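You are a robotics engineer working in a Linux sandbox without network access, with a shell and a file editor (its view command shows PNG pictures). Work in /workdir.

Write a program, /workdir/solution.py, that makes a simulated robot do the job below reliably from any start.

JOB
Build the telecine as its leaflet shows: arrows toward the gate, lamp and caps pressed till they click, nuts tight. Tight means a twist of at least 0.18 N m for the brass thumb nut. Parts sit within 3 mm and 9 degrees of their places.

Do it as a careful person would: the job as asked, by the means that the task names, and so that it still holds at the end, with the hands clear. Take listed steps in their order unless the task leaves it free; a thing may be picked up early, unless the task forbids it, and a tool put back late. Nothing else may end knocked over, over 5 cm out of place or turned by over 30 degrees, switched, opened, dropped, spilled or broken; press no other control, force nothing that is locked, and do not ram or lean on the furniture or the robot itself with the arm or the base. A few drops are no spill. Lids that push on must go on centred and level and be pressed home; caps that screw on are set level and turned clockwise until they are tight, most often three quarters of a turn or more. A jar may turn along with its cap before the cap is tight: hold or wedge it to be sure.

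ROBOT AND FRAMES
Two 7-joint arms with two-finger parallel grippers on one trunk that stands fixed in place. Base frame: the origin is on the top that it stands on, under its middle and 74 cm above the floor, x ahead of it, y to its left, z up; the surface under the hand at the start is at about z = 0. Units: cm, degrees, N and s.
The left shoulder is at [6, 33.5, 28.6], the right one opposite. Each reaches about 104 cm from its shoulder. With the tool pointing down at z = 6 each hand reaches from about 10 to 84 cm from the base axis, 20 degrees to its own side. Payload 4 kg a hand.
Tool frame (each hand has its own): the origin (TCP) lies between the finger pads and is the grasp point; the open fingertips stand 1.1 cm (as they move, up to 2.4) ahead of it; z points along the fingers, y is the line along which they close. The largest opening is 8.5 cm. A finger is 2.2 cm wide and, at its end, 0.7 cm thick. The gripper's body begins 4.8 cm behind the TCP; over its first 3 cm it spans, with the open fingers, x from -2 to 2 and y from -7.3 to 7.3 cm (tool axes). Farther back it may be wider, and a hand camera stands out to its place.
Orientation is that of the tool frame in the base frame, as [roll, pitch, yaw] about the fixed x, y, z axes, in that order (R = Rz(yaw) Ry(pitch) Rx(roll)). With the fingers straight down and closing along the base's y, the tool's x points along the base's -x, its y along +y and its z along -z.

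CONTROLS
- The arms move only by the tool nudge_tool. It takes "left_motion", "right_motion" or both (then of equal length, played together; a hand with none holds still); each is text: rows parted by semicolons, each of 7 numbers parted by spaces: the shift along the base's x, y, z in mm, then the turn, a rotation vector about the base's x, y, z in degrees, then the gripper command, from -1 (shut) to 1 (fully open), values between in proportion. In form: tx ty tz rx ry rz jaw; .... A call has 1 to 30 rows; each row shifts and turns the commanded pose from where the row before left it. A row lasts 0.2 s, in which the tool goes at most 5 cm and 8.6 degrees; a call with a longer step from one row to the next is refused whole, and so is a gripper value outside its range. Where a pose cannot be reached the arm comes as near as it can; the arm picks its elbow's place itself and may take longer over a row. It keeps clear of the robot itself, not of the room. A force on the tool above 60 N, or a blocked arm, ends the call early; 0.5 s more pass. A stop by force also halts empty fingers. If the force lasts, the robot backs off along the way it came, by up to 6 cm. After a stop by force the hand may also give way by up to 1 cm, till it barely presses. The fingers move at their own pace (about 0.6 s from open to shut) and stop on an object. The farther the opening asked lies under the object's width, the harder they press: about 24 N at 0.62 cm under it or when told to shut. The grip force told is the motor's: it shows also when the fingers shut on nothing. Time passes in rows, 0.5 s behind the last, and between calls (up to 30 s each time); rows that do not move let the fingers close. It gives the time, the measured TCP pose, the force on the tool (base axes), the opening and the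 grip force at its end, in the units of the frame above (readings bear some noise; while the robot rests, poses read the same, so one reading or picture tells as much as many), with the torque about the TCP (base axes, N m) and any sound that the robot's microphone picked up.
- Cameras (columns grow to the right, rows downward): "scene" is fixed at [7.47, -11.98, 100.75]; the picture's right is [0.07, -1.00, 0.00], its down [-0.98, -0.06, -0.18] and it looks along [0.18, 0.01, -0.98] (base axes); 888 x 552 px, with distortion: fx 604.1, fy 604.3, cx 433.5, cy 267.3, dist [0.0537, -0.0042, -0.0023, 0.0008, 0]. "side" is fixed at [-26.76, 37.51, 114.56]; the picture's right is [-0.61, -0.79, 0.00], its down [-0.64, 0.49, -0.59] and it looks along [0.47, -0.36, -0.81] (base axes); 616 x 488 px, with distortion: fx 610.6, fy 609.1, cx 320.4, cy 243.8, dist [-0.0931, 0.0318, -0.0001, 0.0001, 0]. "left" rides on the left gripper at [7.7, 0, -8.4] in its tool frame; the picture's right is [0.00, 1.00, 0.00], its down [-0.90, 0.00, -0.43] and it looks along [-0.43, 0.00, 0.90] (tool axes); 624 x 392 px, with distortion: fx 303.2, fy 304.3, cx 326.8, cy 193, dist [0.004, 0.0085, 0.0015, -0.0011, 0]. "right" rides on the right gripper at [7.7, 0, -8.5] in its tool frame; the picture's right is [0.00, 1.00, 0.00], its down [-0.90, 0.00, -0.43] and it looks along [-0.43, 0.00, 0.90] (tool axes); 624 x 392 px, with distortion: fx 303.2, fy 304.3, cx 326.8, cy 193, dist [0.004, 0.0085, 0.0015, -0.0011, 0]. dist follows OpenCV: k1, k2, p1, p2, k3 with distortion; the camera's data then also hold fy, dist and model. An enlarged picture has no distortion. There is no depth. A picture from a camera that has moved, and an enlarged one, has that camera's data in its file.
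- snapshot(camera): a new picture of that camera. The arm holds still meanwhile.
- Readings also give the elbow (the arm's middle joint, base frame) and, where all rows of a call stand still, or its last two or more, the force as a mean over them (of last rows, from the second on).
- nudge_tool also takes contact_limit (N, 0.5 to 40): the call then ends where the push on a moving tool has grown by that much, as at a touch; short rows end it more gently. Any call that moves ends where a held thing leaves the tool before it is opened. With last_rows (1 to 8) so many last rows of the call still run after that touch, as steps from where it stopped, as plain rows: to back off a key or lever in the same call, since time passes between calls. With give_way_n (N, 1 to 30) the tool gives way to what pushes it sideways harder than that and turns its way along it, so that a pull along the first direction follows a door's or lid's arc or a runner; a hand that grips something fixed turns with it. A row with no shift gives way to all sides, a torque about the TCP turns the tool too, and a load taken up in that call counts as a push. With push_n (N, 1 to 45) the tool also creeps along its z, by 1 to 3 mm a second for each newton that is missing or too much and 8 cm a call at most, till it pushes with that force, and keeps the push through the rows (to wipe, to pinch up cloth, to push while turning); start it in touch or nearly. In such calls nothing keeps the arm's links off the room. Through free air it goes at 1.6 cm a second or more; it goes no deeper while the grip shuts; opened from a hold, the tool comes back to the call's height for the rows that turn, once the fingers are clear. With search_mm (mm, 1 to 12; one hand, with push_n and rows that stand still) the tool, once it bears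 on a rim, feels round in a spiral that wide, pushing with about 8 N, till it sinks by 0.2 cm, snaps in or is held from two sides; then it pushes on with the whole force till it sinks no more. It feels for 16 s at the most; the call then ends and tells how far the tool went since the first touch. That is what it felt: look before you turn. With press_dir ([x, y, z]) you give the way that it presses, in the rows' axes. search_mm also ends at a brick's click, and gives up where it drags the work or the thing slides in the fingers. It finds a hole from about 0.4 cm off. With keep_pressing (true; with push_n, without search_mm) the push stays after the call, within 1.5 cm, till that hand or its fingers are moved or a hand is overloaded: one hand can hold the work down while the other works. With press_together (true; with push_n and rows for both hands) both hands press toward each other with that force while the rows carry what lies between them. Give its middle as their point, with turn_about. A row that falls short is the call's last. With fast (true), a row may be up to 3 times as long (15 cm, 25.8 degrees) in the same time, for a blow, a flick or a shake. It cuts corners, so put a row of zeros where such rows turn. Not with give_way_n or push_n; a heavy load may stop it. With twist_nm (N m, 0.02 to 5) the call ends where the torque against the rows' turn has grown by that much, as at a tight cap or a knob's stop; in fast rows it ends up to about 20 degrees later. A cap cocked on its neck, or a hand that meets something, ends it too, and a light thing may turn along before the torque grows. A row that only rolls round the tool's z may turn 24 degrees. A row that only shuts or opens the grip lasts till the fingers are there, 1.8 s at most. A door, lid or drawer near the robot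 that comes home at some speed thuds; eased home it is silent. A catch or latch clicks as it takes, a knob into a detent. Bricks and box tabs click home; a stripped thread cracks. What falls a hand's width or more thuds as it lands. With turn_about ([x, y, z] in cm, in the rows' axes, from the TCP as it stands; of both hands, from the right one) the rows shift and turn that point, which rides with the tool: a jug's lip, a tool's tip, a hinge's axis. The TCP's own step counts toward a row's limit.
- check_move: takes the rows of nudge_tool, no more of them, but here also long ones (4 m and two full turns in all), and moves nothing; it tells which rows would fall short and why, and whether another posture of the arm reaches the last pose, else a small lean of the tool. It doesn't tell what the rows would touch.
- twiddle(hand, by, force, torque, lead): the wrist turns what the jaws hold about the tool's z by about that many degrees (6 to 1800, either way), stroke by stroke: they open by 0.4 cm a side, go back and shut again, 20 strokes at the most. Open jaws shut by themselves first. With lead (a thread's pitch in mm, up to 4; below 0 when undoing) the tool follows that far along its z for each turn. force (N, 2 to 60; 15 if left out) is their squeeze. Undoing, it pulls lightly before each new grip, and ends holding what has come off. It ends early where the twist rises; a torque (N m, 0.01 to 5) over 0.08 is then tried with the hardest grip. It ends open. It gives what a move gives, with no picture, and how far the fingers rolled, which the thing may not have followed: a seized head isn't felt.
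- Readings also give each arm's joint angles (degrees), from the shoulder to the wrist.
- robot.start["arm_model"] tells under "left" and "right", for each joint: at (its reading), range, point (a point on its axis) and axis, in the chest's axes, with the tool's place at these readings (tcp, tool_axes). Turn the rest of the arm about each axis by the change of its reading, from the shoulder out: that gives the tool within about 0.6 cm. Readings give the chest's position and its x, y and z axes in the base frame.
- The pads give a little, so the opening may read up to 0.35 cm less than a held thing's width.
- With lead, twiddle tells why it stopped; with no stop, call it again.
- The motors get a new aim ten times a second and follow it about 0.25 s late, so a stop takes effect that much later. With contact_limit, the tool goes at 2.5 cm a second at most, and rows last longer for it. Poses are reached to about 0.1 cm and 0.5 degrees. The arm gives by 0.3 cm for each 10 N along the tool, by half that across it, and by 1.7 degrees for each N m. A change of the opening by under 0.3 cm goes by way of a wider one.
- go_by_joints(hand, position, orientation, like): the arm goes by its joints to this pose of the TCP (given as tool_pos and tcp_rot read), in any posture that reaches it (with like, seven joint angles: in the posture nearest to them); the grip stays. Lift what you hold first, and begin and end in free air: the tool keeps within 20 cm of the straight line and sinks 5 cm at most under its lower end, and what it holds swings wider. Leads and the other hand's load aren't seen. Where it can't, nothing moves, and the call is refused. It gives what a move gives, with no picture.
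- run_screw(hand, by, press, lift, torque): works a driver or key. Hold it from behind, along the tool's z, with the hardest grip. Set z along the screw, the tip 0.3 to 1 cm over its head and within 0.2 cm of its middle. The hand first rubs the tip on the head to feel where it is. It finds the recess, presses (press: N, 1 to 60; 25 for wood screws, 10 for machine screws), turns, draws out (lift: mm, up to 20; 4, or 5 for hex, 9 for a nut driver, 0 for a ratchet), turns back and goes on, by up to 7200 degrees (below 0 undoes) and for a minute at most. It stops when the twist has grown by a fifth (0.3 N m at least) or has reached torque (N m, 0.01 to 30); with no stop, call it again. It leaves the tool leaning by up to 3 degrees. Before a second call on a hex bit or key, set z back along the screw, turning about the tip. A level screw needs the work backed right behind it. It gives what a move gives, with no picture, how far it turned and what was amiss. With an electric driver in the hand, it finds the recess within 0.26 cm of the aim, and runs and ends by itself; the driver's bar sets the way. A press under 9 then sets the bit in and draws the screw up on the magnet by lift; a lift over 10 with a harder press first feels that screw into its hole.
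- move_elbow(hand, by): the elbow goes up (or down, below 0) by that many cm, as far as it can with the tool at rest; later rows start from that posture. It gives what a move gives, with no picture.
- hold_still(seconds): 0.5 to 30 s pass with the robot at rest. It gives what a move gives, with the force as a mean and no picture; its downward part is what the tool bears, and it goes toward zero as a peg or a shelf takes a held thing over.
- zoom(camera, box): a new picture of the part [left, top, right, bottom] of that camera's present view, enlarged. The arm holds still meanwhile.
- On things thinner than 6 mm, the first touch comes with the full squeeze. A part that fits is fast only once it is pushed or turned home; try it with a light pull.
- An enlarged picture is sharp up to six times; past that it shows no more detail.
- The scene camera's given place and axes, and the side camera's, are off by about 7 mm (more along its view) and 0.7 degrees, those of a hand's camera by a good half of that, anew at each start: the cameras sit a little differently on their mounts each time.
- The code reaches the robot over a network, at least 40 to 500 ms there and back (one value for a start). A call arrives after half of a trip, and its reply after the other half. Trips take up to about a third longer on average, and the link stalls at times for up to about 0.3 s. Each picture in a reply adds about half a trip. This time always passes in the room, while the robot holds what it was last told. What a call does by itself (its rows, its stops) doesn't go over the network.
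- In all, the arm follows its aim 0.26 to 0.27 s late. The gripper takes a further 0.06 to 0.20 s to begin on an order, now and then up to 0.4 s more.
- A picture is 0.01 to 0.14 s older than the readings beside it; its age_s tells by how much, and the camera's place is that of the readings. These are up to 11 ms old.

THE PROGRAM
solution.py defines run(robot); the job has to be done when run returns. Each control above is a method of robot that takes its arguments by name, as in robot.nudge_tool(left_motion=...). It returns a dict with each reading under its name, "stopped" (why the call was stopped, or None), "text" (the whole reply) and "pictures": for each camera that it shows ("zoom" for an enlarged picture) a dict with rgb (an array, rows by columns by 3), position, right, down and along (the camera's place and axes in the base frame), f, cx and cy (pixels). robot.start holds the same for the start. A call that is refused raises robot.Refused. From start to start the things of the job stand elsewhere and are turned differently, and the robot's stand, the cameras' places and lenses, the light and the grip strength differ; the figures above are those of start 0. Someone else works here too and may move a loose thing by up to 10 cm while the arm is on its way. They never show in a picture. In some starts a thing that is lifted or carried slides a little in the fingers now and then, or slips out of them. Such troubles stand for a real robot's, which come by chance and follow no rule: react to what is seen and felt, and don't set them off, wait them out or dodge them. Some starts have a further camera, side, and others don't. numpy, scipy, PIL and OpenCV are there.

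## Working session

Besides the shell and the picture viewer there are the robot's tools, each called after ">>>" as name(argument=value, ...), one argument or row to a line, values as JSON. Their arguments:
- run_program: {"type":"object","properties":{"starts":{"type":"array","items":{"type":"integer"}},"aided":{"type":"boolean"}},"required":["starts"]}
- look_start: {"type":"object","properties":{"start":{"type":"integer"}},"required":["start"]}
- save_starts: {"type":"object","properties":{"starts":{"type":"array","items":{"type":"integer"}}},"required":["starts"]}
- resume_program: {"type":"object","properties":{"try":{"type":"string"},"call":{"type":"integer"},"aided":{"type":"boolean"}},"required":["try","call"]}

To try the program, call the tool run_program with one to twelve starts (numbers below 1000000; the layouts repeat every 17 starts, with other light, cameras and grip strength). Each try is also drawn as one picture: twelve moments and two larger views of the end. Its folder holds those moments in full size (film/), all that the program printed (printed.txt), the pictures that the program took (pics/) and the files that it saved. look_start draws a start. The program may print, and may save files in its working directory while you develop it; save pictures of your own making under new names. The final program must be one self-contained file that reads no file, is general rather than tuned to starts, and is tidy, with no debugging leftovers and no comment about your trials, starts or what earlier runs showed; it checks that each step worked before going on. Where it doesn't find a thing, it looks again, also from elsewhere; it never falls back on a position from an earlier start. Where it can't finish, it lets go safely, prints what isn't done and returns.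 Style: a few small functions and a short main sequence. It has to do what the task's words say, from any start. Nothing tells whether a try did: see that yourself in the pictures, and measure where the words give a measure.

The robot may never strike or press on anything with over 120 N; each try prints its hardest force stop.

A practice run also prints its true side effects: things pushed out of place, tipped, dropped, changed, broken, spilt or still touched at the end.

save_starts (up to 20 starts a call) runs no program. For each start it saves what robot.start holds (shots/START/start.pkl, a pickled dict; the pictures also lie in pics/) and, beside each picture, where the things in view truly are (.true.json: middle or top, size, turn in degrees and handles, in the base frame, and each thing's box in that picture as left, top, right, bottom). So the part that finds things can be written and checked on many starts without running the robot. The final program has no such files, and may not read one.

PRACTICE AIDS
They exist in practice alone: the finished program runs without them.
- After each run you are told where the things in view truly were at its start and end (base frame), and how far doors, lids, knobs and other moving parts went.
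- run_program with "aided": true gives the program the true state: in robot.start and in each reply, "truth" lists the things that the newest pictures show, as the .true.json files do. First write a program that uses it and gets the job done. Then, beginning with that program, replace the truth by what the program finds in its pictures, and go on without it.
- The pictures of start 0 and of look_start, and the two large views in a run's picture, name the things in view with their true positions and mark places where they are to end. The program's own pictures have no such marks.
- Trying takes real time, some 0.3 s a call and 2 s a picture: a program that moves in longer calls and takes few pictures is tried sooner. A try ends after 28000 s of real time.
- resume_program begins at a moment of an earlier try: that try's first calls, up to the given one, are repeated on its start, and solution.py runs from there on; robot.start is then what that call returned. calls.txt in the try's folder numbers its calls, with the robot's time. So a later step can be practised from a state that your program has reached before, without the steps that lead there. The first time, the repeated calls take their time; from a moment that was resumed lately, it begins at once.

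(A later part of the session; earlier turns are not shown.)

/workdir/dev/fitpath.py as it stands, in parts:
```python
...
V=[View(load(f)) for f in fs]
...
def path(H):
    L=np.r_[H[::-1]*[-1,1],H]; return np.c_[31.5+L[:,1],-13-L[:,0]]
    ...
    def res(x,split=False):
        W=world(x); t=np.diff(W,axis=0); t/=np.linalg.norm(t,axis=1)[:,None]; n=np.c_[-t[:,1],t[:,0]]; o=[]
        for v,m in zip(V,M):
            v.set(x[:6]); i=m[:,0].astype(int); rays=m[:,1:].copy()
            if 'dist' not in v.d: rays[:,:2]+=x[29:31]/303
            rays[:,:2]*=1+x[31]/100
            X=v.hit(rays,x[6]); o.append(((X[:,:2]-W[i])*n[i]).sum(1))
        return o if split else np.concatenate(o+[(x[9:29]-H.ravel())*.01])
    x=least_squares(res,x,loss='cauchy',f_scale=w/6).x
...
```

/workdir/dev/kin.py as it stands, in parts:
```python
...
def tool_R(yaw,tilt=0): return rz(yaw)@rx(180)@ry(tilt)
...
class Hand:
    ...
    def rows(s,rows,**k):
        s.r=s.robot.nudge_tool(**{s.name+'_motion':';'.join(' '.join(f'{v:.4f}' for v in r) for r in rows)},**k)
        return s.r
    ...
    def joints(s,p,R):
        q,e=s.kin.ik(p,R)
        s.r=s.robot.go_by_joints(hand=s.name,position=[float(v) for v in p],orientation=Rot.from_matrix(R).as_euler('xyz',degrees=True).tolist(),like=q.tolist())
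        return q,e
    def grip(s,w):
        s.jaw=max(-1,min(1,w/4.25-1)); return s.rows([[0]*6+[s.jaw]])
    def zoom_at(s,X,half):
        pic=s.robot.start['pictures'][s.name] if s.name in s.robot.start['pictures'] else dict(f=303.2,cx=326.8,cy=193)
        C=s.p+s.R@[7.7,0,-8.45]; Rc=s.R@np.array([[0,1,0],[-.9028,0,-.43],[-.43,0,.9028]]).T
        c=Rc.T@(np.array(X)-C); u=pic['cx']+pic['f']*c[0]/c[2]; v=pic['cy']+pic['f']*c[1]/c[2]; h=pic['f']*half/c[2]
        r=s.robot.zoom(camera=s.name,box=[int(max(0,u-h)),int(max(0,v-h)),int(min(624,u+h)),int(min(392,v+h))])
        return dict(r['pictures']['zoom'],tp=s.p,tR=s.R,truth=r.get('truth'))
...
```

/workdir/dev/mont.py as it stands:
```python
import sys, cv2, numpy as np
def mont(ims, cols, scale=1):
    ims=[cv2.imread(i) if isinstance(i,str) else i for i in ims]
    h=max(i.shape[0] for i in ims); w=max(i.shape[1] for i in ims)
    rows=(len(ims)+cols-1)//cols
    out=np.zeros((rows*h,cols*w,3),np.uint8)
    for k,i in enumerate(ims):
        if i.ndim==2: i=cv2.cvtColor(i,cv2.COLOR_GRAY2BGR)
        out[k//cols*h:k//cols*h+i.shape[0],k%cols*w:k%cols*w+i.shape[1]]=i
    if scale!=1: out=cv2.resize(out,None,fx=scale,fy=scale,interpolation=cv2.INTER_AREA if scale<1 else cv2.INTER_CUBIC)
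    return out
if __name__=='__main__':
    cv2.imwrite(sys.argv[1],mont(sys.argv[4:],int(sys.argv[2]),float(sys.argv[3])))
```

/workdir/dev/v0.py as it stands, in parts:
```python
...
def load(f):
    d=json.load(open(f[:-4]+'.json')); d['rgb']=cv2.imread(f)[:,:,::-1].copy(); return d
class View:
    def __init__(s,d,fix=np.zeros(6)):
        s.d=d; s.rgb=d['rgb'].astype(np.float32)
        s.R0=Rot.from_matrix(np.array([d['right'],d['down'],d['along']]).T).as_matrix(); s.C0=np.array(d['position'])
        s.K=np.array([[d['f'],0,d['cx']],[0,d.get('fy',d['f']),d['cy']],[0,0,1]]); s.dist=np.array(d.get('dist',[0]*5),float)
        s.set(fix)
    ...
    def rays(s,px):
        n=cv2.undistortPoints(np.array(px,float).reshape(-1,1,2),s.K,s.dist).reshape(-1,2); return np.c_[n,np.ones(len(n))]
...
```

View /workdir/view/a.png

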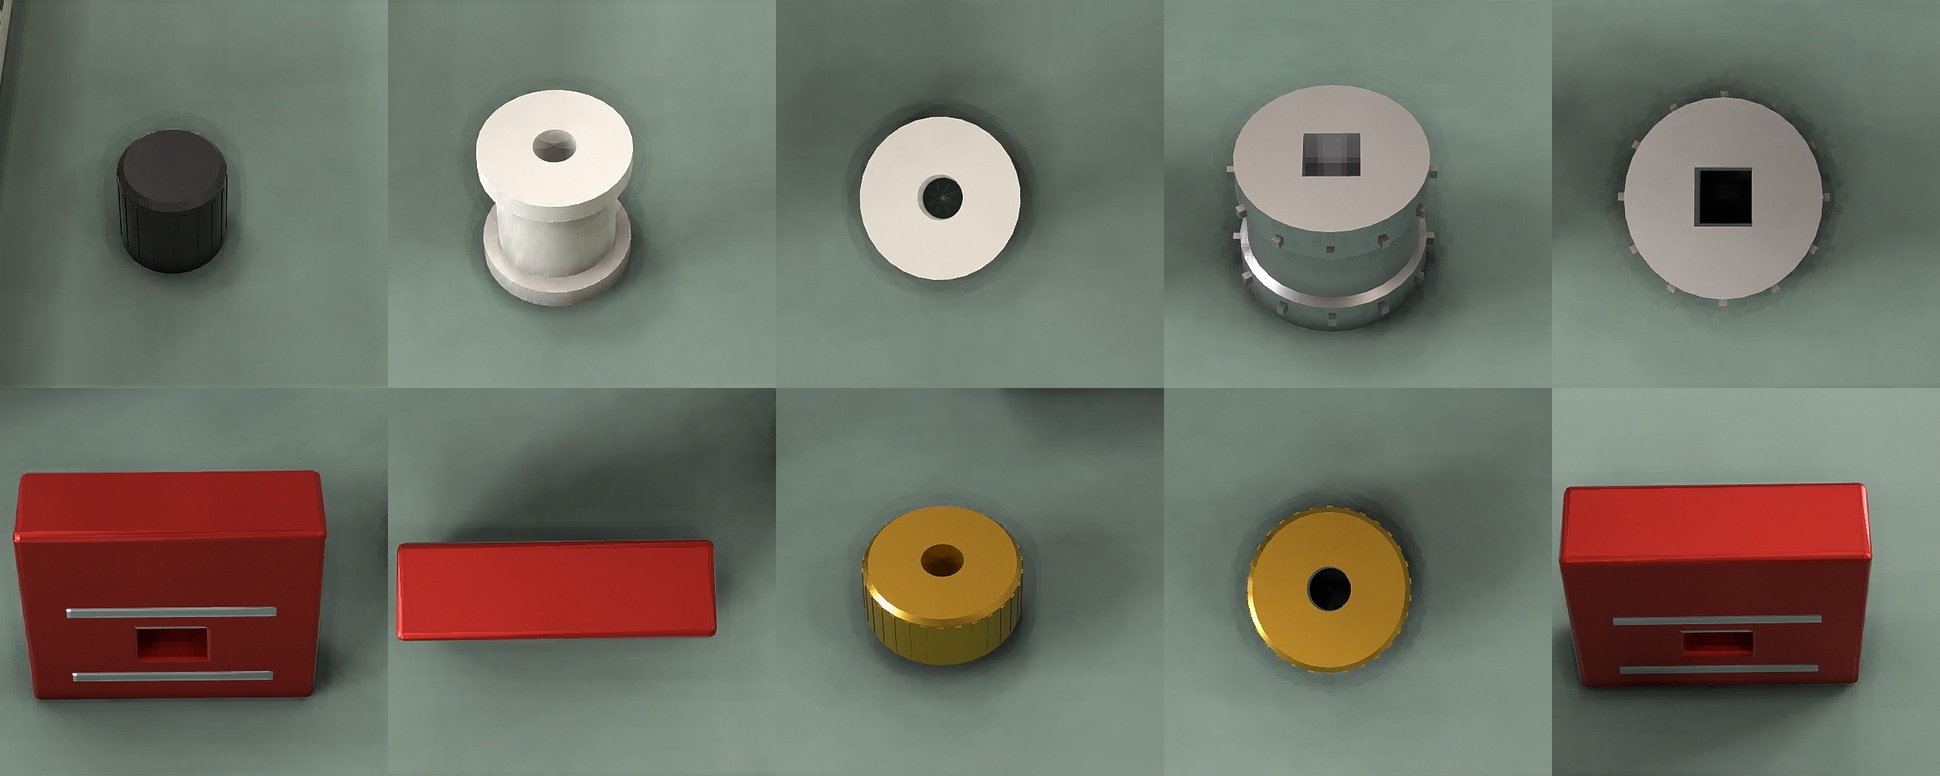

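```bash
cd /workdir; sed -i "s/0,d\['cx'\]\],\[0,d.get('fy',d\['f'\]),d\['cy'\]\]/0,d['cx']-.5],[0,d.get('fy',d['f']),d['cy']-.5]/" dev/v0.py
sed -i 's/(x\[9:29\]-H.ravel())\*.01/(x[9:27]-np.ravel([(6.3,0),(7.6,-.6),(9.5,-5.8),(11,-6.8),(12.4,-6),(12.2,-4),(8,2.8),(7.7,5),(9,6.4)]))*.01,(x[27:29]-[13.1,6.6])*.01,x[32:]/' dev/fitpath.py; python3 dev/fitpath.py | tail -3
sed -e 's/rays\[:,:2\]\*=1+x\[31\]\/100/pass/' -e 's/rays\[:,:2\]+=x\[29:31\]\/303/pass/' -e 's/,x\[32:\]/,x[29:]/' dev/fitpath.py > dev/fitpath2.py; python3 dev/fitpath2.py | tail -3
cat > dev/meas.py <<'E'
import sys; sys.path.insert(0,'dev')
from v0 import *
np.set_printoptions(suppress=True,precision=2)
x=np.load('dev/fix0.npy')
A=[View(load(f),x[:6]) for f in sorted(glob.glob('runs/004_start0/pics/*zoom.png'))[6:24]]
B=[View(load(f),x[:6]) for f in sorted(glob.glob('runs/006_start0/pics/*zoom.png'))]
def ray(S,u,v):
    k=int(v//388)*5+int(u//388); V=S[k]; d=V.rays([(623-(u%388+118),387-v%388)])[0]@V.R.T; return V.C,d/np.linalg.norm(d)
def loc(X): return np.array([-(X[1]+13),X[0]-31.5,X[2]])
def tri(S,*pp):
    M=np.zeros((3,3));b=np.zeros(3)
    for p in pp:
        C,d=ray(S,*p); Q=np.eye(3)-np.outer(d,d); M+=Q; b+=Q@C
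    return np.linalg.solve(M,b)
def pl(S,p,ax,val):
    C,d=ray(S,*p); return C+d*(val-C[ax])/d[ax]
print('spr top',loc(tri(A,(182,85),(587,119))))
print('or top',loc(tri(A,(950,87),(1384,128))))
print('wh top',loc(tri(A,(1741,104),(159,488))))
s=tri(A,(182,85),(587,119)); o=tri(A,(950,87),(1384,128)); w=tri(A,(1741,104),(159,488))
for p in ((160,174),(207,174),(162,253),(206,253)): print('sq',loc(pl(A,p,0,s[0]+.37)))
for p in ((163,95),(202,95),(144,243),(224,243)): print('spr',loc(pl(A,p,0,s[0])))
for p in ((934,95),(967,95),(934,124),(926,131),(976,131),(929,226),(975,226),(913,231),(993,231)): print('or',loc(pl(A,p,0,o[0])))
for p in ((1722,113),(1760,113),(1724,226),(1760,226),(1702,231),(1784,231)): print('wh',loc(pl(A,p,0,w[0])))
for p in ((883,236),(1022,236),(1683,233),(1802,233)): print('disc',loc(pl(A,p,2,4.2)))
print('gate top',loc(tri(A,(669,565),(1022,457))),loc(tri(A,(662,472),(915,457))))
print('lamp top',loc(tri(A,(1191,620),(1831,655))),loc(tri(A,(1457,472),(1632,457))))
print('lens top',loc(tri(A,(55,1008),(680,1019))),loc(tri(A,(267,853),(467,860))))
for z,P in ((5.8,((452,474),(662,472),(412,474),(702,471),(729,470),(917,430),(1006,430),(901,412),(1022,412))),(4.9,((1224,487),(1440,485),(1214,608),(1450,606),(1191,620),(1471,618))),(4.9,((87,867),(249,865),(77,997),(259,995),(55,1008),(279,1006)))):
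    print([loc(pl(A,p,2,z))[:2].round(2).tolist() for p in P])
def rel(S,P,z,c,yaw):
    R=Rot.from_euler('z',yaw,degrees=True).as_matrix(); print([((pl(S,p,2,z)-np.r_[c,0])@R)[:2].round(2).tolist() for p in P])
rel(A,((1219,898),(1446,897),(1448,1060),(1215,1061),(1285,951),(1379,950),(1332,1054)),3.2,[38.2,-40.8],63)
rel(A,((863,1278),(1038,1278),(1041,1455),(863,1457),(876,1367),(978,1318),(979,1415)),3.2,[49,-19.1],53)
rel(A,((43,1365),(295,1365),(49,1365),(109,1364),(229,1364),(139,1363),(198,1363)),2.4,[45.6,-26.5],0)
rel(B,((117,171),(227,171),(124,165),(220,165)),1.6,[20.3,-14.8],0)
rel(B,((860,198),(1020,198),(918,197),(963,197)),2.4,[17.2,-1.4],0)
rel(B,((1625,197),(1823,197),(1694,168),(1752,226)),2.4,[24.9,8.4],10)
rel(B,((1248,590),(1410,590),(1254,590),(1405,590),(1307,588),(1351,588)),1.4,[40.7,5.9],0)
rel(B,((398,544),(714,540),(717,636),(397,640)),4,[31,8.7],158)
E
python3 dev/meas.py
```

```text
  4.184e+00 -3.200e-02  4.000e-03] [ 0.007  0.023 -0.138  0.   ]
[(303, 0.007), (279, 0.008), (267, 0.014), (299, 0.006), (262, 0.021), (303, 0.008), (279, 0.011), (303, 0.01), (303, 0.013), (103, 0.006), (91, 0.001), (107, 0.004), (95, 0.004), (111, 0.002), (99, 0.004), (77, 0.015), (98, 0.006), (88, 0.019), (45, 0.008), (43, 0.026), (67, 0.01), (37, 0.012), (23, 0.019)]
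[[6.287, -0.014], [7.59, -0.616], [9.491, -5.817], [10.984, -6.803], [12.375, -6.008], [12.189, -4.017], [7.988, 2.784], [7.69, 4.999], [8.991, 6.377], [13.1, 6.597]]
  4.185e+00 -3.300e-02  1.000e-03] [0. 0. 0. 0.]
[(303, 0.01), (279, 0.01), (268, 0.011), (300, 0.009), (261, 0.02), (303, 0.01), (279, 0.01), (303, 0.01), (303, 0.01), (103, 0.0), (89, 0.0), (107, 0.0), (95, 0.0), (111, 0.0), (99, 0.0), (77, 0.011), (98, 0.001), (88, 0.02), (45, 0.01), (43, 0.029), (67, 0.01), (37, 0.01), (23, 0.02)]
[[6.292, -0.014], [7.589, -0.616], [9.491, -5.817], [10.984, -6.801], [12.375, -6.007], [12.186, -4.015], [7.987, 2.786], [7.69, 4.997], [8.99, 6.377], [13.1, 6.597]]
spr top [ 6.29 -1.78  8.06]
or top [9.71 4.21 7.73]
wh top [11.2  -5.39  7.27]
sq [ 6.65 -1.41  6.48]
sq [ 5.91 -1.41  6.47]
sq [ 6.66 -1.41  4.5 ]
sq [ 5.92 -1.41  4.49]
spr [ 6.58 -1.78  7.85]
spr [ 5.99 -1.78  7.85]
spr [ 6.97 -1.78  4.3 ]
spr [ 5.6  -1.78  4.28]
or [9.95 4.21 7.54]
or [9.44 4.21 7.54]
or [9.97 4.21 6.89]
or [10.1   4.21  6.73]
or [9.29 4.21 6.72]
or [10.11  4.21  4.35]
or [9.31 4.21 4.34]
or [10.39  4.21  4.22]
or [9.   4.21 4.2 ]
wh [11.48 -5.39  7.12]
wh [10.9  -5.39  7.11]
wh [11.49 -5.39  4.43]
wh [10.89 -5.39  4.42]
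wh [11.86 -5.39  4.3 ]
wh [10.49 -5.39  4.28]
disc [10.91  4.3   4.2 ]
disc [8.5  4.32 4.2 ]
disc [12.18 -5.43  4.2 ]
disc [10.18 -5.41  4.2 ]
gate top [-0.96  0.16  6.79] [-1.25  0.89  8.1 ]
lamp top [ 2.53  2.09 -0.41] [-1.52  5.68  8.04]
lens top [ 2.17 -6.58  0.26] [-1.34 -3.15  7.77]
[[1.68, -0.92], [-1.7, -0.91], [2.33, -0.94], [-2.34, -0.92], [-2.78, -0.94], [2.28, 0.72], [2.27, -0.77], [2.73, 1.0], [2.72, -1.06]]
[[1.73, 3.15], [-1.76, 3.15], [1.7, 5.61], [-1.75, 5.62], [2.01, 5.82], [-2.04, 5.84]]
[[1.31, -5.81], [-1.35, -5.8], [1.32, -3.1], [-1.35, -3.09], [1.63, -2.9], [-1.63, -2.88]]
[[-1.66, 1.13], [1.69, 1.12], [1.67, -1.22], [-1.69, -1.21], [-0.69, 0.35], [0.69, 0.35], [-0.0, -1.13]]
[[1.28, 1.25], [1.27, -1.32], [-1.25, -1.32], [-1.27, 1.22], [-0.0, 1.04], [0.69, -0.43], [-0.69, -0.44]]
[[-1.91, 0.02], [1.83, -0.03], [-1.82, 0.01], [-0.93, 0.02], [0.85, -0.01], [-0.49, 0.03], [0.39, 0.01]]
[[0.77, 0.1], [-0.92, 0.12], [0.66, -0.02], [-0.82, 0.0]]
[[1.19, -0.08], [-1.19, -0.07], [0.33, -0.09], [-0.34, -0.09]]
[[1.47, 0.01], [-1.5, 0.02], [0.44, -0.41], [-0.44, 0.45]]
[[1.26, -0.02], [-1.21, -0.0], [1.17, -0.02], [-1.13, -0.0], [0.36, -0.04], [-0.31, -0.04]]
[[-2.22, 0.65], [2.31, 0.68], [2.32, -0.67], [-2.21, -0.7]]
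```

```bash
cd /workdir; cat >> dev/kin.py <<'E'
def ahead(w): return 2.4-5.7*(1-np.sqrt(1-((w/2-.6)/5.7)**2))
def brief(h,tag):
    r=h.r;n=h.name
    extra=[l for l in r['text'].split('\n') if not l.startswith(('left_','right_','chest','t:','left joints','right joints'))]
    print(f'{tag:10s} t',r['t'],r[n+'_tool_pos'],r[n+'_tcp_rot'],'F',r[n+'_ft_force'],r[n+'_moment'],'w',r[n+'_grip_width'],r[n+'_grasp_force'],extra)
def dz(h,d,n=None,**k):
    n=n or int(abs(d)/2)+1
    h.rows([[0,0,d*10/n,0,0,0,h.jaw]]*n,**k)
def pick(h,xy,yaw,w,tip):
    z=tip+ahead(w)
    h.joints([*xy,z+10],tool_R(yaw)); h.jaw=(w+1.6)/4.25-1; dz(h,-10); brief(h,'down'); h.grip(0); brief(h,'grip'); dz(h,10); return z
def where(h,name):
    d=h.zoom_at(h.p-[0,0,1.5],3.5)
    print('   truth',[(t['centre'],t['yaw'],t['tilt']) for t in d['truth'] if name in t['name'] or 'base' in t['name']])
def W(u,v): return [31.5+v,-13-u]
E
cat dev/kin.py - > solution.py <<'E'
def put(h,name,xy,yaw,w,tip,site,pyaw,entry,push,off=(0,0)):
    print('==',name)
    z=pick(h,xy,yaw,w,tip)
    h.joints([*np.add(W(*site),off),z+10],tool_R(pyaw)); brief(h,'over')
    dz(h,entry+.2-10); brief(h,'near'); print('   err',(h.p-[*W(*site),z]).round(2)); where(h,name)
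    h.rows([[0]*6+[h.jaw]]*10,push_n=6); brief(h,'push'); print('   err',(h.p-[*W(*site),z]).round(2))
    h.rows([[0]*6+[h.jaw]]*5,push_n=push,search_mm=3); brief(h,'search'); print('   err',(h.p-[*W(*site),z]).round(2))
    where(h,name)
    return z
def leave(h,w,name):
    h.grip(w+1); brief(h,'open'); where(h,name); dz(h,6)
def run(robot):
    L,h=Hand(robot,'left'),Hand(robot,'right')
    for a,sg in((L,1),(h,-1)):
        a.joints([32,sg*36,25],tool_R(0))
    put(h,'sprocket',[24.9,8.4],10,3,.3,(6.3,-1.8),0,8.1,10); leave(h,3.1,'sprocket')
    z=put(h,'nut',[40.7,5.9],45,2.5,.35,(6.3,-1.8),45,8.1,8)
    for i in range(4):
        h.r=robot.twiddle(hand='right',by=1080,lead=1,torque=.25); brief(h,'twiddle'); print('   err',(h.p-[*W(6.3,-1.8),z]).round(2)); where(h,'nut')
        if h.r['stopped']: break
    leave(h,2.5,'nut')
    put(h,'gate',[31,8.7],158,1.4,1.8,(0,0),90,5.9,10); leave(h,1.4,'gate')
    put(h,'lens',[49,-19.1],143,2.6,1.2,(0,-4.4),0,5,10); leave(h,2.6,'lens')
    put(h,'lamp',[38.2,-40.8],-27,3.4,1.2,(0,4.4),180,5,30); leave(h,3.4,'lamp')
    put(h,'orange',[45.6,-26.5],60,3.7,.5,(9.7,4.2),30,7.8,10); leave(h,3.7,'orange')
    put(h,'cap',[20.3,-14.8],0,1.7,.4,(9.7,4.2),30,7.8,30); leave(h,1.7,'cap')
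    put(h,'white g',[17.2,-1.4],20,2.4,.2,(-11.2,-5.4),30,7.3,10); leave(h,2.4,'white g')
E
```

```text
(no output)
```

>>> run_program(
  starts=[0],
  aided=true,
)

```text
start 0: the program ran to its end; ended at 442 s after 112 calls; force stops 0; side effects: none; picture: runs/007_start0/film.png
truly, at the start (base frame, cm): telecine base middle [31.5, -13.0, 4.1], turned -90.0 degrees; white guide roller middle [30.8, 21.0, 1.2], turned -135.0 degrees; orange cleaning roller middle [45.6, -26.5, 1.2], turned -94.0 degrees; steel sprocket middle [46.9, 2.3, 1.2], turned -160.0 degrees; white guide roller middle [17.2, -1.4, 1.2], turned 52.0 degrees; orange cleaning roller middle [17.0, -33.9, 1.2], turned 113.0 degrees; steel sprocket middle [24.9, 8.4, 1.2], turned -80.0 degrees; red film gate middle [31.0, 8.7, 2.0], turned 158.0 degrees; green lens block middle [49.0, -19.1, 1.6], turned 53.0 degrees; black roller cap middle [20.3, -14.8, 0.8], turned 121.0 degrees; brass thumb nut middle [40.7, 5.9, 0.7], turned -91.0 degrees; black roller cap middle [18.0, -26.8, 0.8], turned 2.0 degrees; brass thumb nut middle [49.4, 8.0, 0.7], turned -132.0 degrees; blue lamp block middle [38.2, -40.8, 1.6], turned 63.0 degrees; black trackball ring middle [42.0, 29.5, 0.9], turned 90.0 degrees; white trackball ring middle [33.0, 29.5, 0.9], turned 90.0 degrees
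truly, at the end (base frame, cm): telecine base middle [31.5, -13.0, 4.1], turned -90.0 degrees; white guide roller middle [30.8, 21.0, 1.2], turned -135.0 degrees; orange cleaning roller middle [35.7, -22.7, 5.7], turned -123.0 degrees; steel sprocket middle [46.9, 2.3, 1.2], turned -160.0 degrees; white guide roller middle [26.1, -1.8, 5.7], turned 61.0 degrees; orange cleaning roller middle [17.0, -33.9, 1.2], turned 113.0 degrees; steel sprocket middle [29.7, -19.3, 5.7], turned -95.0 degrees; red film gate middle [31.5, -13.0, 6.2], turned 90.0 degrees; green lens block middle [27.1, -13.0, 5.8], turned -90.0 degrees; black roller cap middle [35.7, -22.7, 7.9], turned 153.0 degrees; brass thumb nut middle [29.7, -19.3, 7.6], turned -111.0 degrees; black roller cap middle [18.0, -26.8, 0.8], turned 2.0 degrees; brass thumb nut middle [49.4, 8.0, 0.7], turned -132.0 degrees; blue lamp block middle [35.9, -13.0, 5.8], turned -90.0 degrees; white trackball ring middle [33.0, 29.5, 0.9], turned 90.0 degrees; grey trackball ring middle [24.0, 29.5, 0.9], turned 90.0 degrees
0] F [0.4, 0.5, -0.3] [-0.03, 0.01, -0.02] w 1.69 23.4 []
near       t 402.8 [35.64, -22.68, 10.79] [-180.0, 0.1, 30.0] F [0.2, -0.7, -0.3] [0.0, 0.02, -0.02] w 1.69 23.6 []
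   err [-0.06  0.02  8.  ]
   truth [([31.5, -13.0, 4.1], -90.0, 0), ([35.5, -22.8, 8.8], 151.0, 0), ([18.0, -26.8, 0.8], 2.0, 0)]
push       t 405.8 [35.79, -22.64, 9.89] [179.9, -0.1, 30.0] F [0.8, 0.6, 7.8] [0.0, -0.01, -0.02] w 1.69 24.3 []
   err [0.09 0.06 7.1 ]
search     t 412.5 [35.8, -22.64, 9.57] [180.0, 0.6, 29.4] F [0.4, -1.2, 1.1] [0.03, -0.03, 0.03] w 1.69 23.6 ['the right tool went since the first touch: [0.02, 0.02, -0.31]', 'stopped in row 5 (right hand): it sank and bears again, or is held from two sides; the commanded pose is now the measured one']
   err [0.1  0.06 6.78]
   truth [([31.5, -13.0, 4.1], -90.0, 0), ([35.7, -22.7, 7.9], 153.0, 0), ([18.0, -26.8, 0.8], 2.0, 0)]
open       t 414.4 [35.81, -22.63, 9.57] [180.0, 0.6, 29.4] F [0.1, -0.6, 0.6] [-0.01, -0.01, 0.01] w 2.69 0.1 []
   truth [([31.5, -13.0, 4.1], -90.0, 0), ([35.7, -22.7, 7.9], 153.0, 0), ([18.0, -26.8, 0.8], 2.0, 0)]
== white g
down       t 421.9 [17.1, -1.4, 2.62] [-179.9, -0.1, 20.0] F [-0.2, 0.3, -0.4] [-0.03, -0.01, -0.02] w 3.97 0.0 []
grip       t 423.2 [17.1, -1.42, 2.64] [-179.9, -0.1, 20.0] F [-0.8, 0.3, 2.0] [-0.02, -0.02, 0.0] w 2.37 24.1 []
over       t 427.2 [26.06, -1.82, 12.55] [-179.9, -0.4, 29.7] F [-0.2, 0.0, 0.0] [0.04, 0.01, -0.02] w 2.37 23.8 []
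near       t 428.5 [26.08, -1.81, 10.08] [-180.0, -0.3, 30.2] F [-0.6, 0.2, -0.7] [0.02, 0.04, 0.03] w 2.37 23.4 []
   err [-0.02 -0.01  7.51]
   truth [([31.5, -13.0, 4.1], -90.0, 0), ([30.8, 21.0, 1.2], -135.0, 0), ([26.2, -1.7, 8.6], 62.0, 0)]
push       t 431.4 [26.04, -1.83, 8.24] [-180.0, -0.2, 30.2] F [0.3, -1.2, 0.8] [0.03, -0.02, 0.03] w 2.37 23.6 []
   err [-0.06 -0.03  5.67]
search     t 438.2 [25.93, -1.87, 7.14] [180.0, -0.9, 29.7] F [0.8, -0.1, 0.2] [-0.01, -0.02, -0.01] w 2.37 23.4 ['the right tool went since the first touch: [-0.07, -0.03, 0.01]', 'stopped in row 5 (right hand): it sank and bears again, or is held from two sides; the commanded pose is now the measured one']
   err [-0.17 -0.07  4.57]
   truth [([31.5, -13.0, 4.1], -90.0, 0), ([30.8, 21.0, 1.2], -135.0, 0), ([26.1, -1.8, 5.7], 61.0, 1)]
open       t 439.8 [25.92, -1.88, 7.13] [-179.9, -0.9, 29.7] F [0.6, -0.5, -0.3] [-0.03, 0.01, 0.02] w 3.43 0.1 []
   truth [([31.5, -13.0, 4.1], -90.0, 0), ([30.8, 21.0, 1.2], -135.0, 0), ([26.1, -1.8, 5.7], 61.0, 0)]
```

```bash
cd /workdir; D=$(ls -d runs/* | tail -1); grep -v -e ^over -e ^down $D/printed.txt | head -90
```

```text
== sprocket
grip       t 23.7 [24.88, 8.42, 2.52] [-179.9, 0.1, 10.1] F [0.6, 0.5, 0.7] [0.03, 0.02, -0.02] w 3.1 23.7 []
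near       t 29.0 [29.64, -19.25, 10.84] [179.9, 0.0, 0.2] F [-0.8, 0.3, -1.4] [0.01, -0.02, 0.0] w 3.1 23.6 []
   err [-0.06  0.05  8.21]
   truth [([31.5, -13.0, 4.1], -90.0, 0), ([46.9, 2.3, 1.2], -160.0, 0), ([29.6, -19.3, 9.5], -95.0, 0)]
push       t 31.9 [29.75, -19.27, 8.84] [179.9, -0.1, 0.1] F [1.2, -1.1, 0.0] [-0.01, -0.05, 0.03] w 3.1 23.3 []
   err [0.05 0.03 6.21]
search     t 38.9 [29.73, -19.3, 7.07] [-179.8, 0.0, 0.7] F [0.5, 1.7, -0.8] [0.02, -0.04, 0.01] w 3.1 24.7 ['the right tool went since the first touch: [0.0, -0.02, -0.01]', 'stopped in row 5 (right hand): it sank and bears again, or is held from two sides; the commanded pose is now the measured one']
   err [0.03 0.   4.44]
   truth [([31.5, -13.0, 4.1], -90.0, 0), ([46.9, 2.3, 1.2], -160.0, 0), ([29.7, -19.3, 5.7], -95.0, 0)]
open       t 40.2 [29.73, -19.31, 7.07] [-179.8, 0.0, 0.7] F [-0.9, 0.5, -0.4] [-0.02, -0.03, 0.0] w 4.1 0.1 []
   truth [([31.5, -13.0, 4.1], -90.0, 0), ([46.9, 2.3, 1.2], -160.0, 0), ([29.7, -19.3, 5.7], -95.0, 0)]
== nut
grip       t 48.0 [40.57, 5.87, 2.61] [179.9, -0.1, 45.1] F [0.2, 0.3, -0.3] [0.01, -0.02, 0.02] w 2.61 23.2 []
near       t 53.8 [29.78, -19.42, 11.02] [-180.0, -0.1, 45.1] F [-0.3, -0.5, -0.3] [0.02, 0.03, -0.02] w 2.61 23.8 []
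   err [ 0.08 -0.12  8.31]
   truth [([31.5, -13.0, 4.1], -90.0, 0), ([29.8, -19.3, 9.2], -91.0, 2), ([49.4, 8.0, 0.7], -132.0, 0)]
push       t 56.7 [29.64, -19.38, 10.0] [-180.0, 0.0, 45.2] F [-2.3, 0.1, 2.5] [-0.04, 0.05, 0.03] w 2.61 23.4 []
   err [-0.06 -0.08  7.29]
search     t 63.5 [29.62, -19.37, 9.87] [179.6, -0.2, 44.6] F [0.8, -1.3, 0.3] [-0.01, 0.01, 0.02] w 2.61 23.6 ['the right tool went since the first touch: [0.0, 0.02, -0.13]', 'stopped in row 5 (right hand): it sank and bears again, or is held from two sides; the commanded pose is now the measured one']
   err [-0.08 -0.07  7.16]
   truth [([31.5, -13.0, 4.1], -90.0, 0), ([29.7, -19.3, 8.2], -92.0, 0), ([49.4, 8.0, 0.7], -132.0, 0)]
twiddle    t 131.3 [29.7, -19.25, 9.66] [-179.4, 0.2, 134.6] F [0.4, -0.1, -0.1] [-0.03, 0.01, -0.03] w 3.9 0.1 ['fingers rolled: 990.0', 'strokes: 6']
   err [0.   0.05 6.95]
   truth [([31.5, -13.0, 4.1], -90.0, 0), ([29.7, -19.3, 7.9], -2.0, 0), ([49.4, 8.0, 0.7], -132.0, 0)]
twiddle    t 203.5 [29.71, -19.28, 9.36] [-179.3, -0.4, 144.7] F [0.1, 0.4, 0.4] [-0.03, 0.02, 0.01] w 3.9 0.2 ['fingers rolled: 890.0', 'strokes: 6']
   err [0.01 0.02 6.65]
   truth [([31.5, -13.0, 4.1], -90.0, 0), ([29.7, -19.3, 7.7], -171.0, 0), ([49.4, 8.0, 0.7], -132.0, 0)]
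twiddle    t 243.2 [29.73, -19.31, 9.34] [179.6, -1.0, -111.1] F [-0.6, -0.4, -0.2] [0.0, -0.02, -0.01] w 3.9 0.0 ['fingers rolled: 295.0', 'strokes: 4', 'stopped: the twist at the wrist rose to the torque asked for']
   err [ 0.03 -0.01  6.63]
   truth [([31.5, -13.0, 4.1], -90.0, 0), ([29.7, -19.3, 7.6], -111.0, 0), ([49.4, 8.0, 0.7], -132.0, 0)]
open       t 244.6 [29.73, -19.31, 9.34] [179.6, -1.0, -111.1] F [0.3, 0.6, -0.4] [0.02, 0.01, -0.01] w 3.5 0.1 []
   truth [([31.5, -13.0, 4.1], -90.0, 0), ([29.7, -19.3, 7.6], -111.0, 0), ([49.4, 8.0, 0.7], -132.0, 0)]
== gate
grip       t 260.8 [31.07, 8.72, 4.2] [-179.9, -0.1, 158.1] F [-0.5, 0.3, -0.5] [-0.02, 0.01, -0.03] w 1.41 24.0 []
near       t 267.1 [31.49, -13.09, 10.16] [-180.0, 0.0, 90.0] F [-0.3, -1.0, -1.4] [0.02, -0.02, -0.03] w 1.41 23.5 []
   err [-0.01 -0.09  5.96]
   truth [([31.5, -13.0, 4.1], -90.0, 0), ([31.5, -13.0, 8.0], 90.0, 0)]
push       t 270.1 [31.52, -13.07, 8.41] [-180.0, -0.1, 90.1] F [-1.8, -1.8, 8.1] [0.0, 0.06, 0.0] w 1.41 24.0 []
   err [ 0.02 -0.07  4.21]
search     t 278.1 [31.58, -13.13, 8.41] [-179.5, -0.2, 90.3] F [-0.4, 0.3, 1.3] [-0.03, 0.03, -0.01] w 1.41 23.3 ['the right tool went since the first touch: [0.05, -0.07, 0.01]', 'stopped in row 5 (right hand): it sank and bears again, or is held from two sides; the commanded pose is now the measured one']
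   err [ 0.08 -0.13  4.21]
   truth [([31.5, -13.0, 4.1], -90.0, 0), ([31.6, -13.0, 6.2], 90.0, 1)]
open       t 279.4 [31.58, -13.13, 8.4] [-179.5, -0.2, 90.2] F [-0.2, 0.3, 0.6] [0.0, 0.05, 0.03] w 2.41 0.1 []
   truth [([31.5, -13.0, 4.1], -90.0, 0), ([31.5, -13.0, 6.2], 90.0, 0)]
== lens
grip       t 289.4 [48.98, -19.11, 3.57] [179.9, 0.1, 143.0] F [-0.1, 1.1, 0.2] [0.02, 0.04, -0.01] w 2.59 24.1 []
near       t 301.9 [27.13, -13.04, 8.67] [179.9, 0.0, 0.1] F [-1.0, -0.1, -0.4] [0.01, 0.08, -0.01] w 2.59 23.5 []
   err [ 0.03 -0.04  5.11]
   truth [([31.5, -13.0, 4.1], -90.0, 0), ([27.2, -13.0, 6.4], -90.0, 0)]
push       t 304.9 [27.15, -13.04, 8.03] [-180.0, 0.1, 0.0] F [-3.5, -0.4, 5.8] [-0.04, 0.09, -0.07] w 2.59 23.9 []
   err [ 0.05 -0.04  4.47]
search     t 311.5 [26.99, -12.96, 8.07] [-180.0, -1.1, 0.1] F [1.0, -1.2, 0.6] [-0.04, -0.01, -0.01] w 2.59 23.5 ['the right tool went since the first touch: [-0.15, 0.08, 0.02]', 'stopped in row 5 (right hand): it sank and bears again, or is held from two sides; the commanded pose is now the measured one']
   err [-0.11  0.04  4.51]
   truth [([31.5, -13.0, 4.1], -90.0, 0), ([27.1, -12.9, 5.8], -90.0, 1)]
open       t 312.9 [26.98, -12.95, 8.07] [179.9, -1.1, 0.1] F [0.0, 0.0, -0.3] [0.04, -0.01, 0.0] w 3.61 0.1 []
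   truth [([31.5, -13.0, 4.1], -90.0, 0), ([27.1, -13.0, 5.8], -90.0, 0)]
== lamp
grip       t 322.0 [38.2, -40.82, 3.52] [-179.8, 0.0, -27.0] F [0.6, 0.2, -0.1] [-0.02, 0.0, 0.0] w 3.39 23.3 []
near       t 333.9 [35.8, -13.03, 8.7] [-179.8, 0.0, 179.7] F [-0.3, 0.5, -0.6] [-0.02, 0.0, 0.01] w 3.39 23.6 []
   err [-0.1  -0.03  5.21]
   truth [([31.5, -13.0, 4.1], -90.0, 0), ([35.8, -13.0, 6.8], -90.0, 0)]
push       t 336.9 [35.92, -12.99, 7.72] [-179.8, 0.0, 179.7] F [-0.8, -0.4, 5.2] [-0.02, 0.01, -0.02] w 3.39 23.2 ['heard: snap']
   err [0.02 0.01 4.23]
search     t 352.2 [35.91, -13.02, 7.4] [180.0, 0.1, 179.6] F [-0.6, 0.0, 3.1] [0.0, 0.07, -0.01] w 3.39 23.6 ['the right tool went since the first touch: [0.02, -0.01, -0.34]', 'heard: pop', 'stopped in row 5 (right hand): it sank and bears again, or is held from two sides; the commanded pose is now the measured one']
   err [ 0.01 -0.02  3.91]
   truth [([31.5, -13.0, 4.1], -90.0, 0), ([35.9, -13.0, 5.9], -90.0, 0)]
open       t 353.6 [35.93, -13.01, 7.3] [180.0, 0.0, 179.6] F [-0.7, -0.3, -0.4] [-0.01, 0.0, 0.0] w 4.41 0.0 []
   truth [([31.5, -13.0, 4.1], -90.0, 0), ([35.9, -13.0, 5.8], -90.0, 0)]
== orange
grip       t 364.5 [45.5, -26.6, 2.65] [-179.9, -0.1, 60.1] F [-0.3, -0.1, 0.5] [0.02, -0.01, 0.02] w 3.72 23.4 []
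near       t 370.4 [35.54, -22.71, 10.66] [-179.9, 0.0, 30.3] F [-0.7, 1.1, -0.5] [0.02, 0.02, 0.02] w 3.72 22.8 []
   err [-0.16 -0.01  7.9 ]
   truth [([31.5, -13.0, 4.1], -90.0, 0), ([35.7, -22.6, 9.3], -124.0, 0), ([17.0, -33.9, 1.2], 113.0, 0)]
push       t 373.3 [35.58, -22.73, 8.73] [-179.9, 0.0, 29.8] F [-0.5, 0.7, -1.0] [0.02, -0.03, 0.01] w 3.72 23.5 []
   err [-0.12 -0.03  5.97]
search     t 380.5 [35.61, -22.79, 7.09] [-179.7, -0.2, 29.7] F [-1.4, 0.7, 0.7] [0.01, 0.02, -0.05] w 3.72 23.9 ['the right tool went since the first touch: [0.0, -0.07, -0.03]', 'stopped in row 5 (right hand): it sank and bears again, or is held from two sides; the commanded pose is now the measured one']
   err [-0.09 -0.09  4.33]
   truth [([31.5, -13.0, 4.1], -90.0, 0), ([35.7, -22.7, 5.7], -123.0, 0), ([17.0, -33.9, 1.2], 113.0, 0)]
open       t 381.9 [35.62, -22.8, 7.09] [-179.7, -0.2, 29.7] F [-0.6, 0.4, -0.1] [0.02, 0.03, -0.02] w 4.74 0.0 []
   truth [([31.5, -13.0, 4.1], -90.0, 0), ([35.7, -22.7, 5.7], -123.0, 0), ([17.0, -33.9, 1.2], 113.0, 0)]
== cap
grip       t 393.6 [20.39, -14.8, 2.8] [179.8, 0.0, -0.3] F [0.2, 0.2, -0.8] [-0.02, 0.0, -0.02] w 1.69 23.9 []
near       t 402.8 [35.64, -22.68, 10.79] [-180.0, 0.1, 30.0] F [0.2, -0.7, -0.3] [0.0, 0.02, -0.02] w 1.69 23.6 []
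   err [-0.06  0.02  8.  ]
   truth [([31.5, -13.0, 4.1], -90.0, 0), ([35.5, -22.8, 8.8], 151.0, 0), ([18.0, -26.8, 0.8], 2.0, 0)]
push       t 405.8 [35.79, -22.64, 9.89] [179.9, -0.1, 30.0] F [0.8, 0.6, 7.8] [0.0, -0.01, -0.02] w 1.69 24.3 []
   err [0.09 0.06 7.1 ]
search     t 412.5 [35.8, -22.64, 9.57] [180.0, 0.6, 29.4] F [0.4, -1.2, 1.1] [0.03, -0.03, 0.03] w 1.69 23.6 ['the right tool went since the first touch: [0.02, 0.02, -0.31]', 'stopped in row 5 (right hand): it sank and bears again, or is held from two sides; the commanded pose is now the measured one']
   err [0.1  0.06 6.78]
```

```bash
cd /workdir; sed -n '58,102p' runs/007_start0/calls.txt | tr '\n' ';'; python3 - <<'E'
import sys,glob,cv2; sys.path.insert(0,'dev')
from mont import mont
z=sorted(glob.glob('runs/007_start0/pics/*zoom.png'))
print(len(z))
cv2.imwrite('view/a.png',mont([cv2.imread(z[i])[::-1,::-1][:,118:506] for i in (0,2,3,4,8,9,12,15,17,18,20,21,22,23,24)],5))
E
cat dev/kin.py - > solution.py <<'E'
def run(robot):
    h=Hand(robot,'right'); print(robot.start.keys()); brief(h,'start')
    h.jaw=2.7/4.25-1
    dz(h,2); h.grip(0); dz(h,-1,10,contact_limit=3); brief(h,'touch')
    for f in (5,10,15,20,25,30,40):
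        h.rows([[0]*6+[h.jaw]]*6,push_n=f); brief(h,f'push {f}')
    dz(h,2); where(h,'cap')
E
```

```text
58 312.9 s nudge_tool;59 313.0 s zoom;60 314.8 s nudge_tool;61 318.3 s go_by_joints;62 320.2 s nudge_tool;63 322.0 s nudge_tool;64 323.9 s nudge_tool;65 332.6 s go_by_joints;66 333.9 s nudge_tool;67 334.1 s zoom;68 336.9 s nudge_tool;69 352.2 s nudge_tool;70 352.4 s zoom;71 353.6 s nudge_tool;72 353.8 s zoom;73 355.3 s nudge_tool;74 360.8 s go_by_joints;75 362.7 s nudge_tool;76 364.5 s nudge_tool;77 366.4 s nudge_tool;78 369.3 s go_by_joints;79 370.4 s nudge_tool;80 370.5 s zoom;81 373.3 s nudge_tool;82 380.5 s nudge_tool;83 380.7 s zoom;84 381.9 s nudge_tool;85 382.1 s zoom;86 383.6 s nudge_tool;87 387.7 s go_by_joints;88 392.3 s nudge_tool;89 393.6 s nudge_tool;90 395.5 s nudge_tool;91 401.7 s go_by_joints;92 402.8 s nudge_tool;93 403.0 s zoom;94 405.8 s nudge_tool;95 412.5 s nudge_tool;96 412.6 s zoom;97 414.4 s nudge_tool;98 414.5 s zoom;99 416.1 s nudge_tool;100 420.0 s go_by_joints;101 421.9 s nudge_tool;102 423.2 s nudge_tool;27
```

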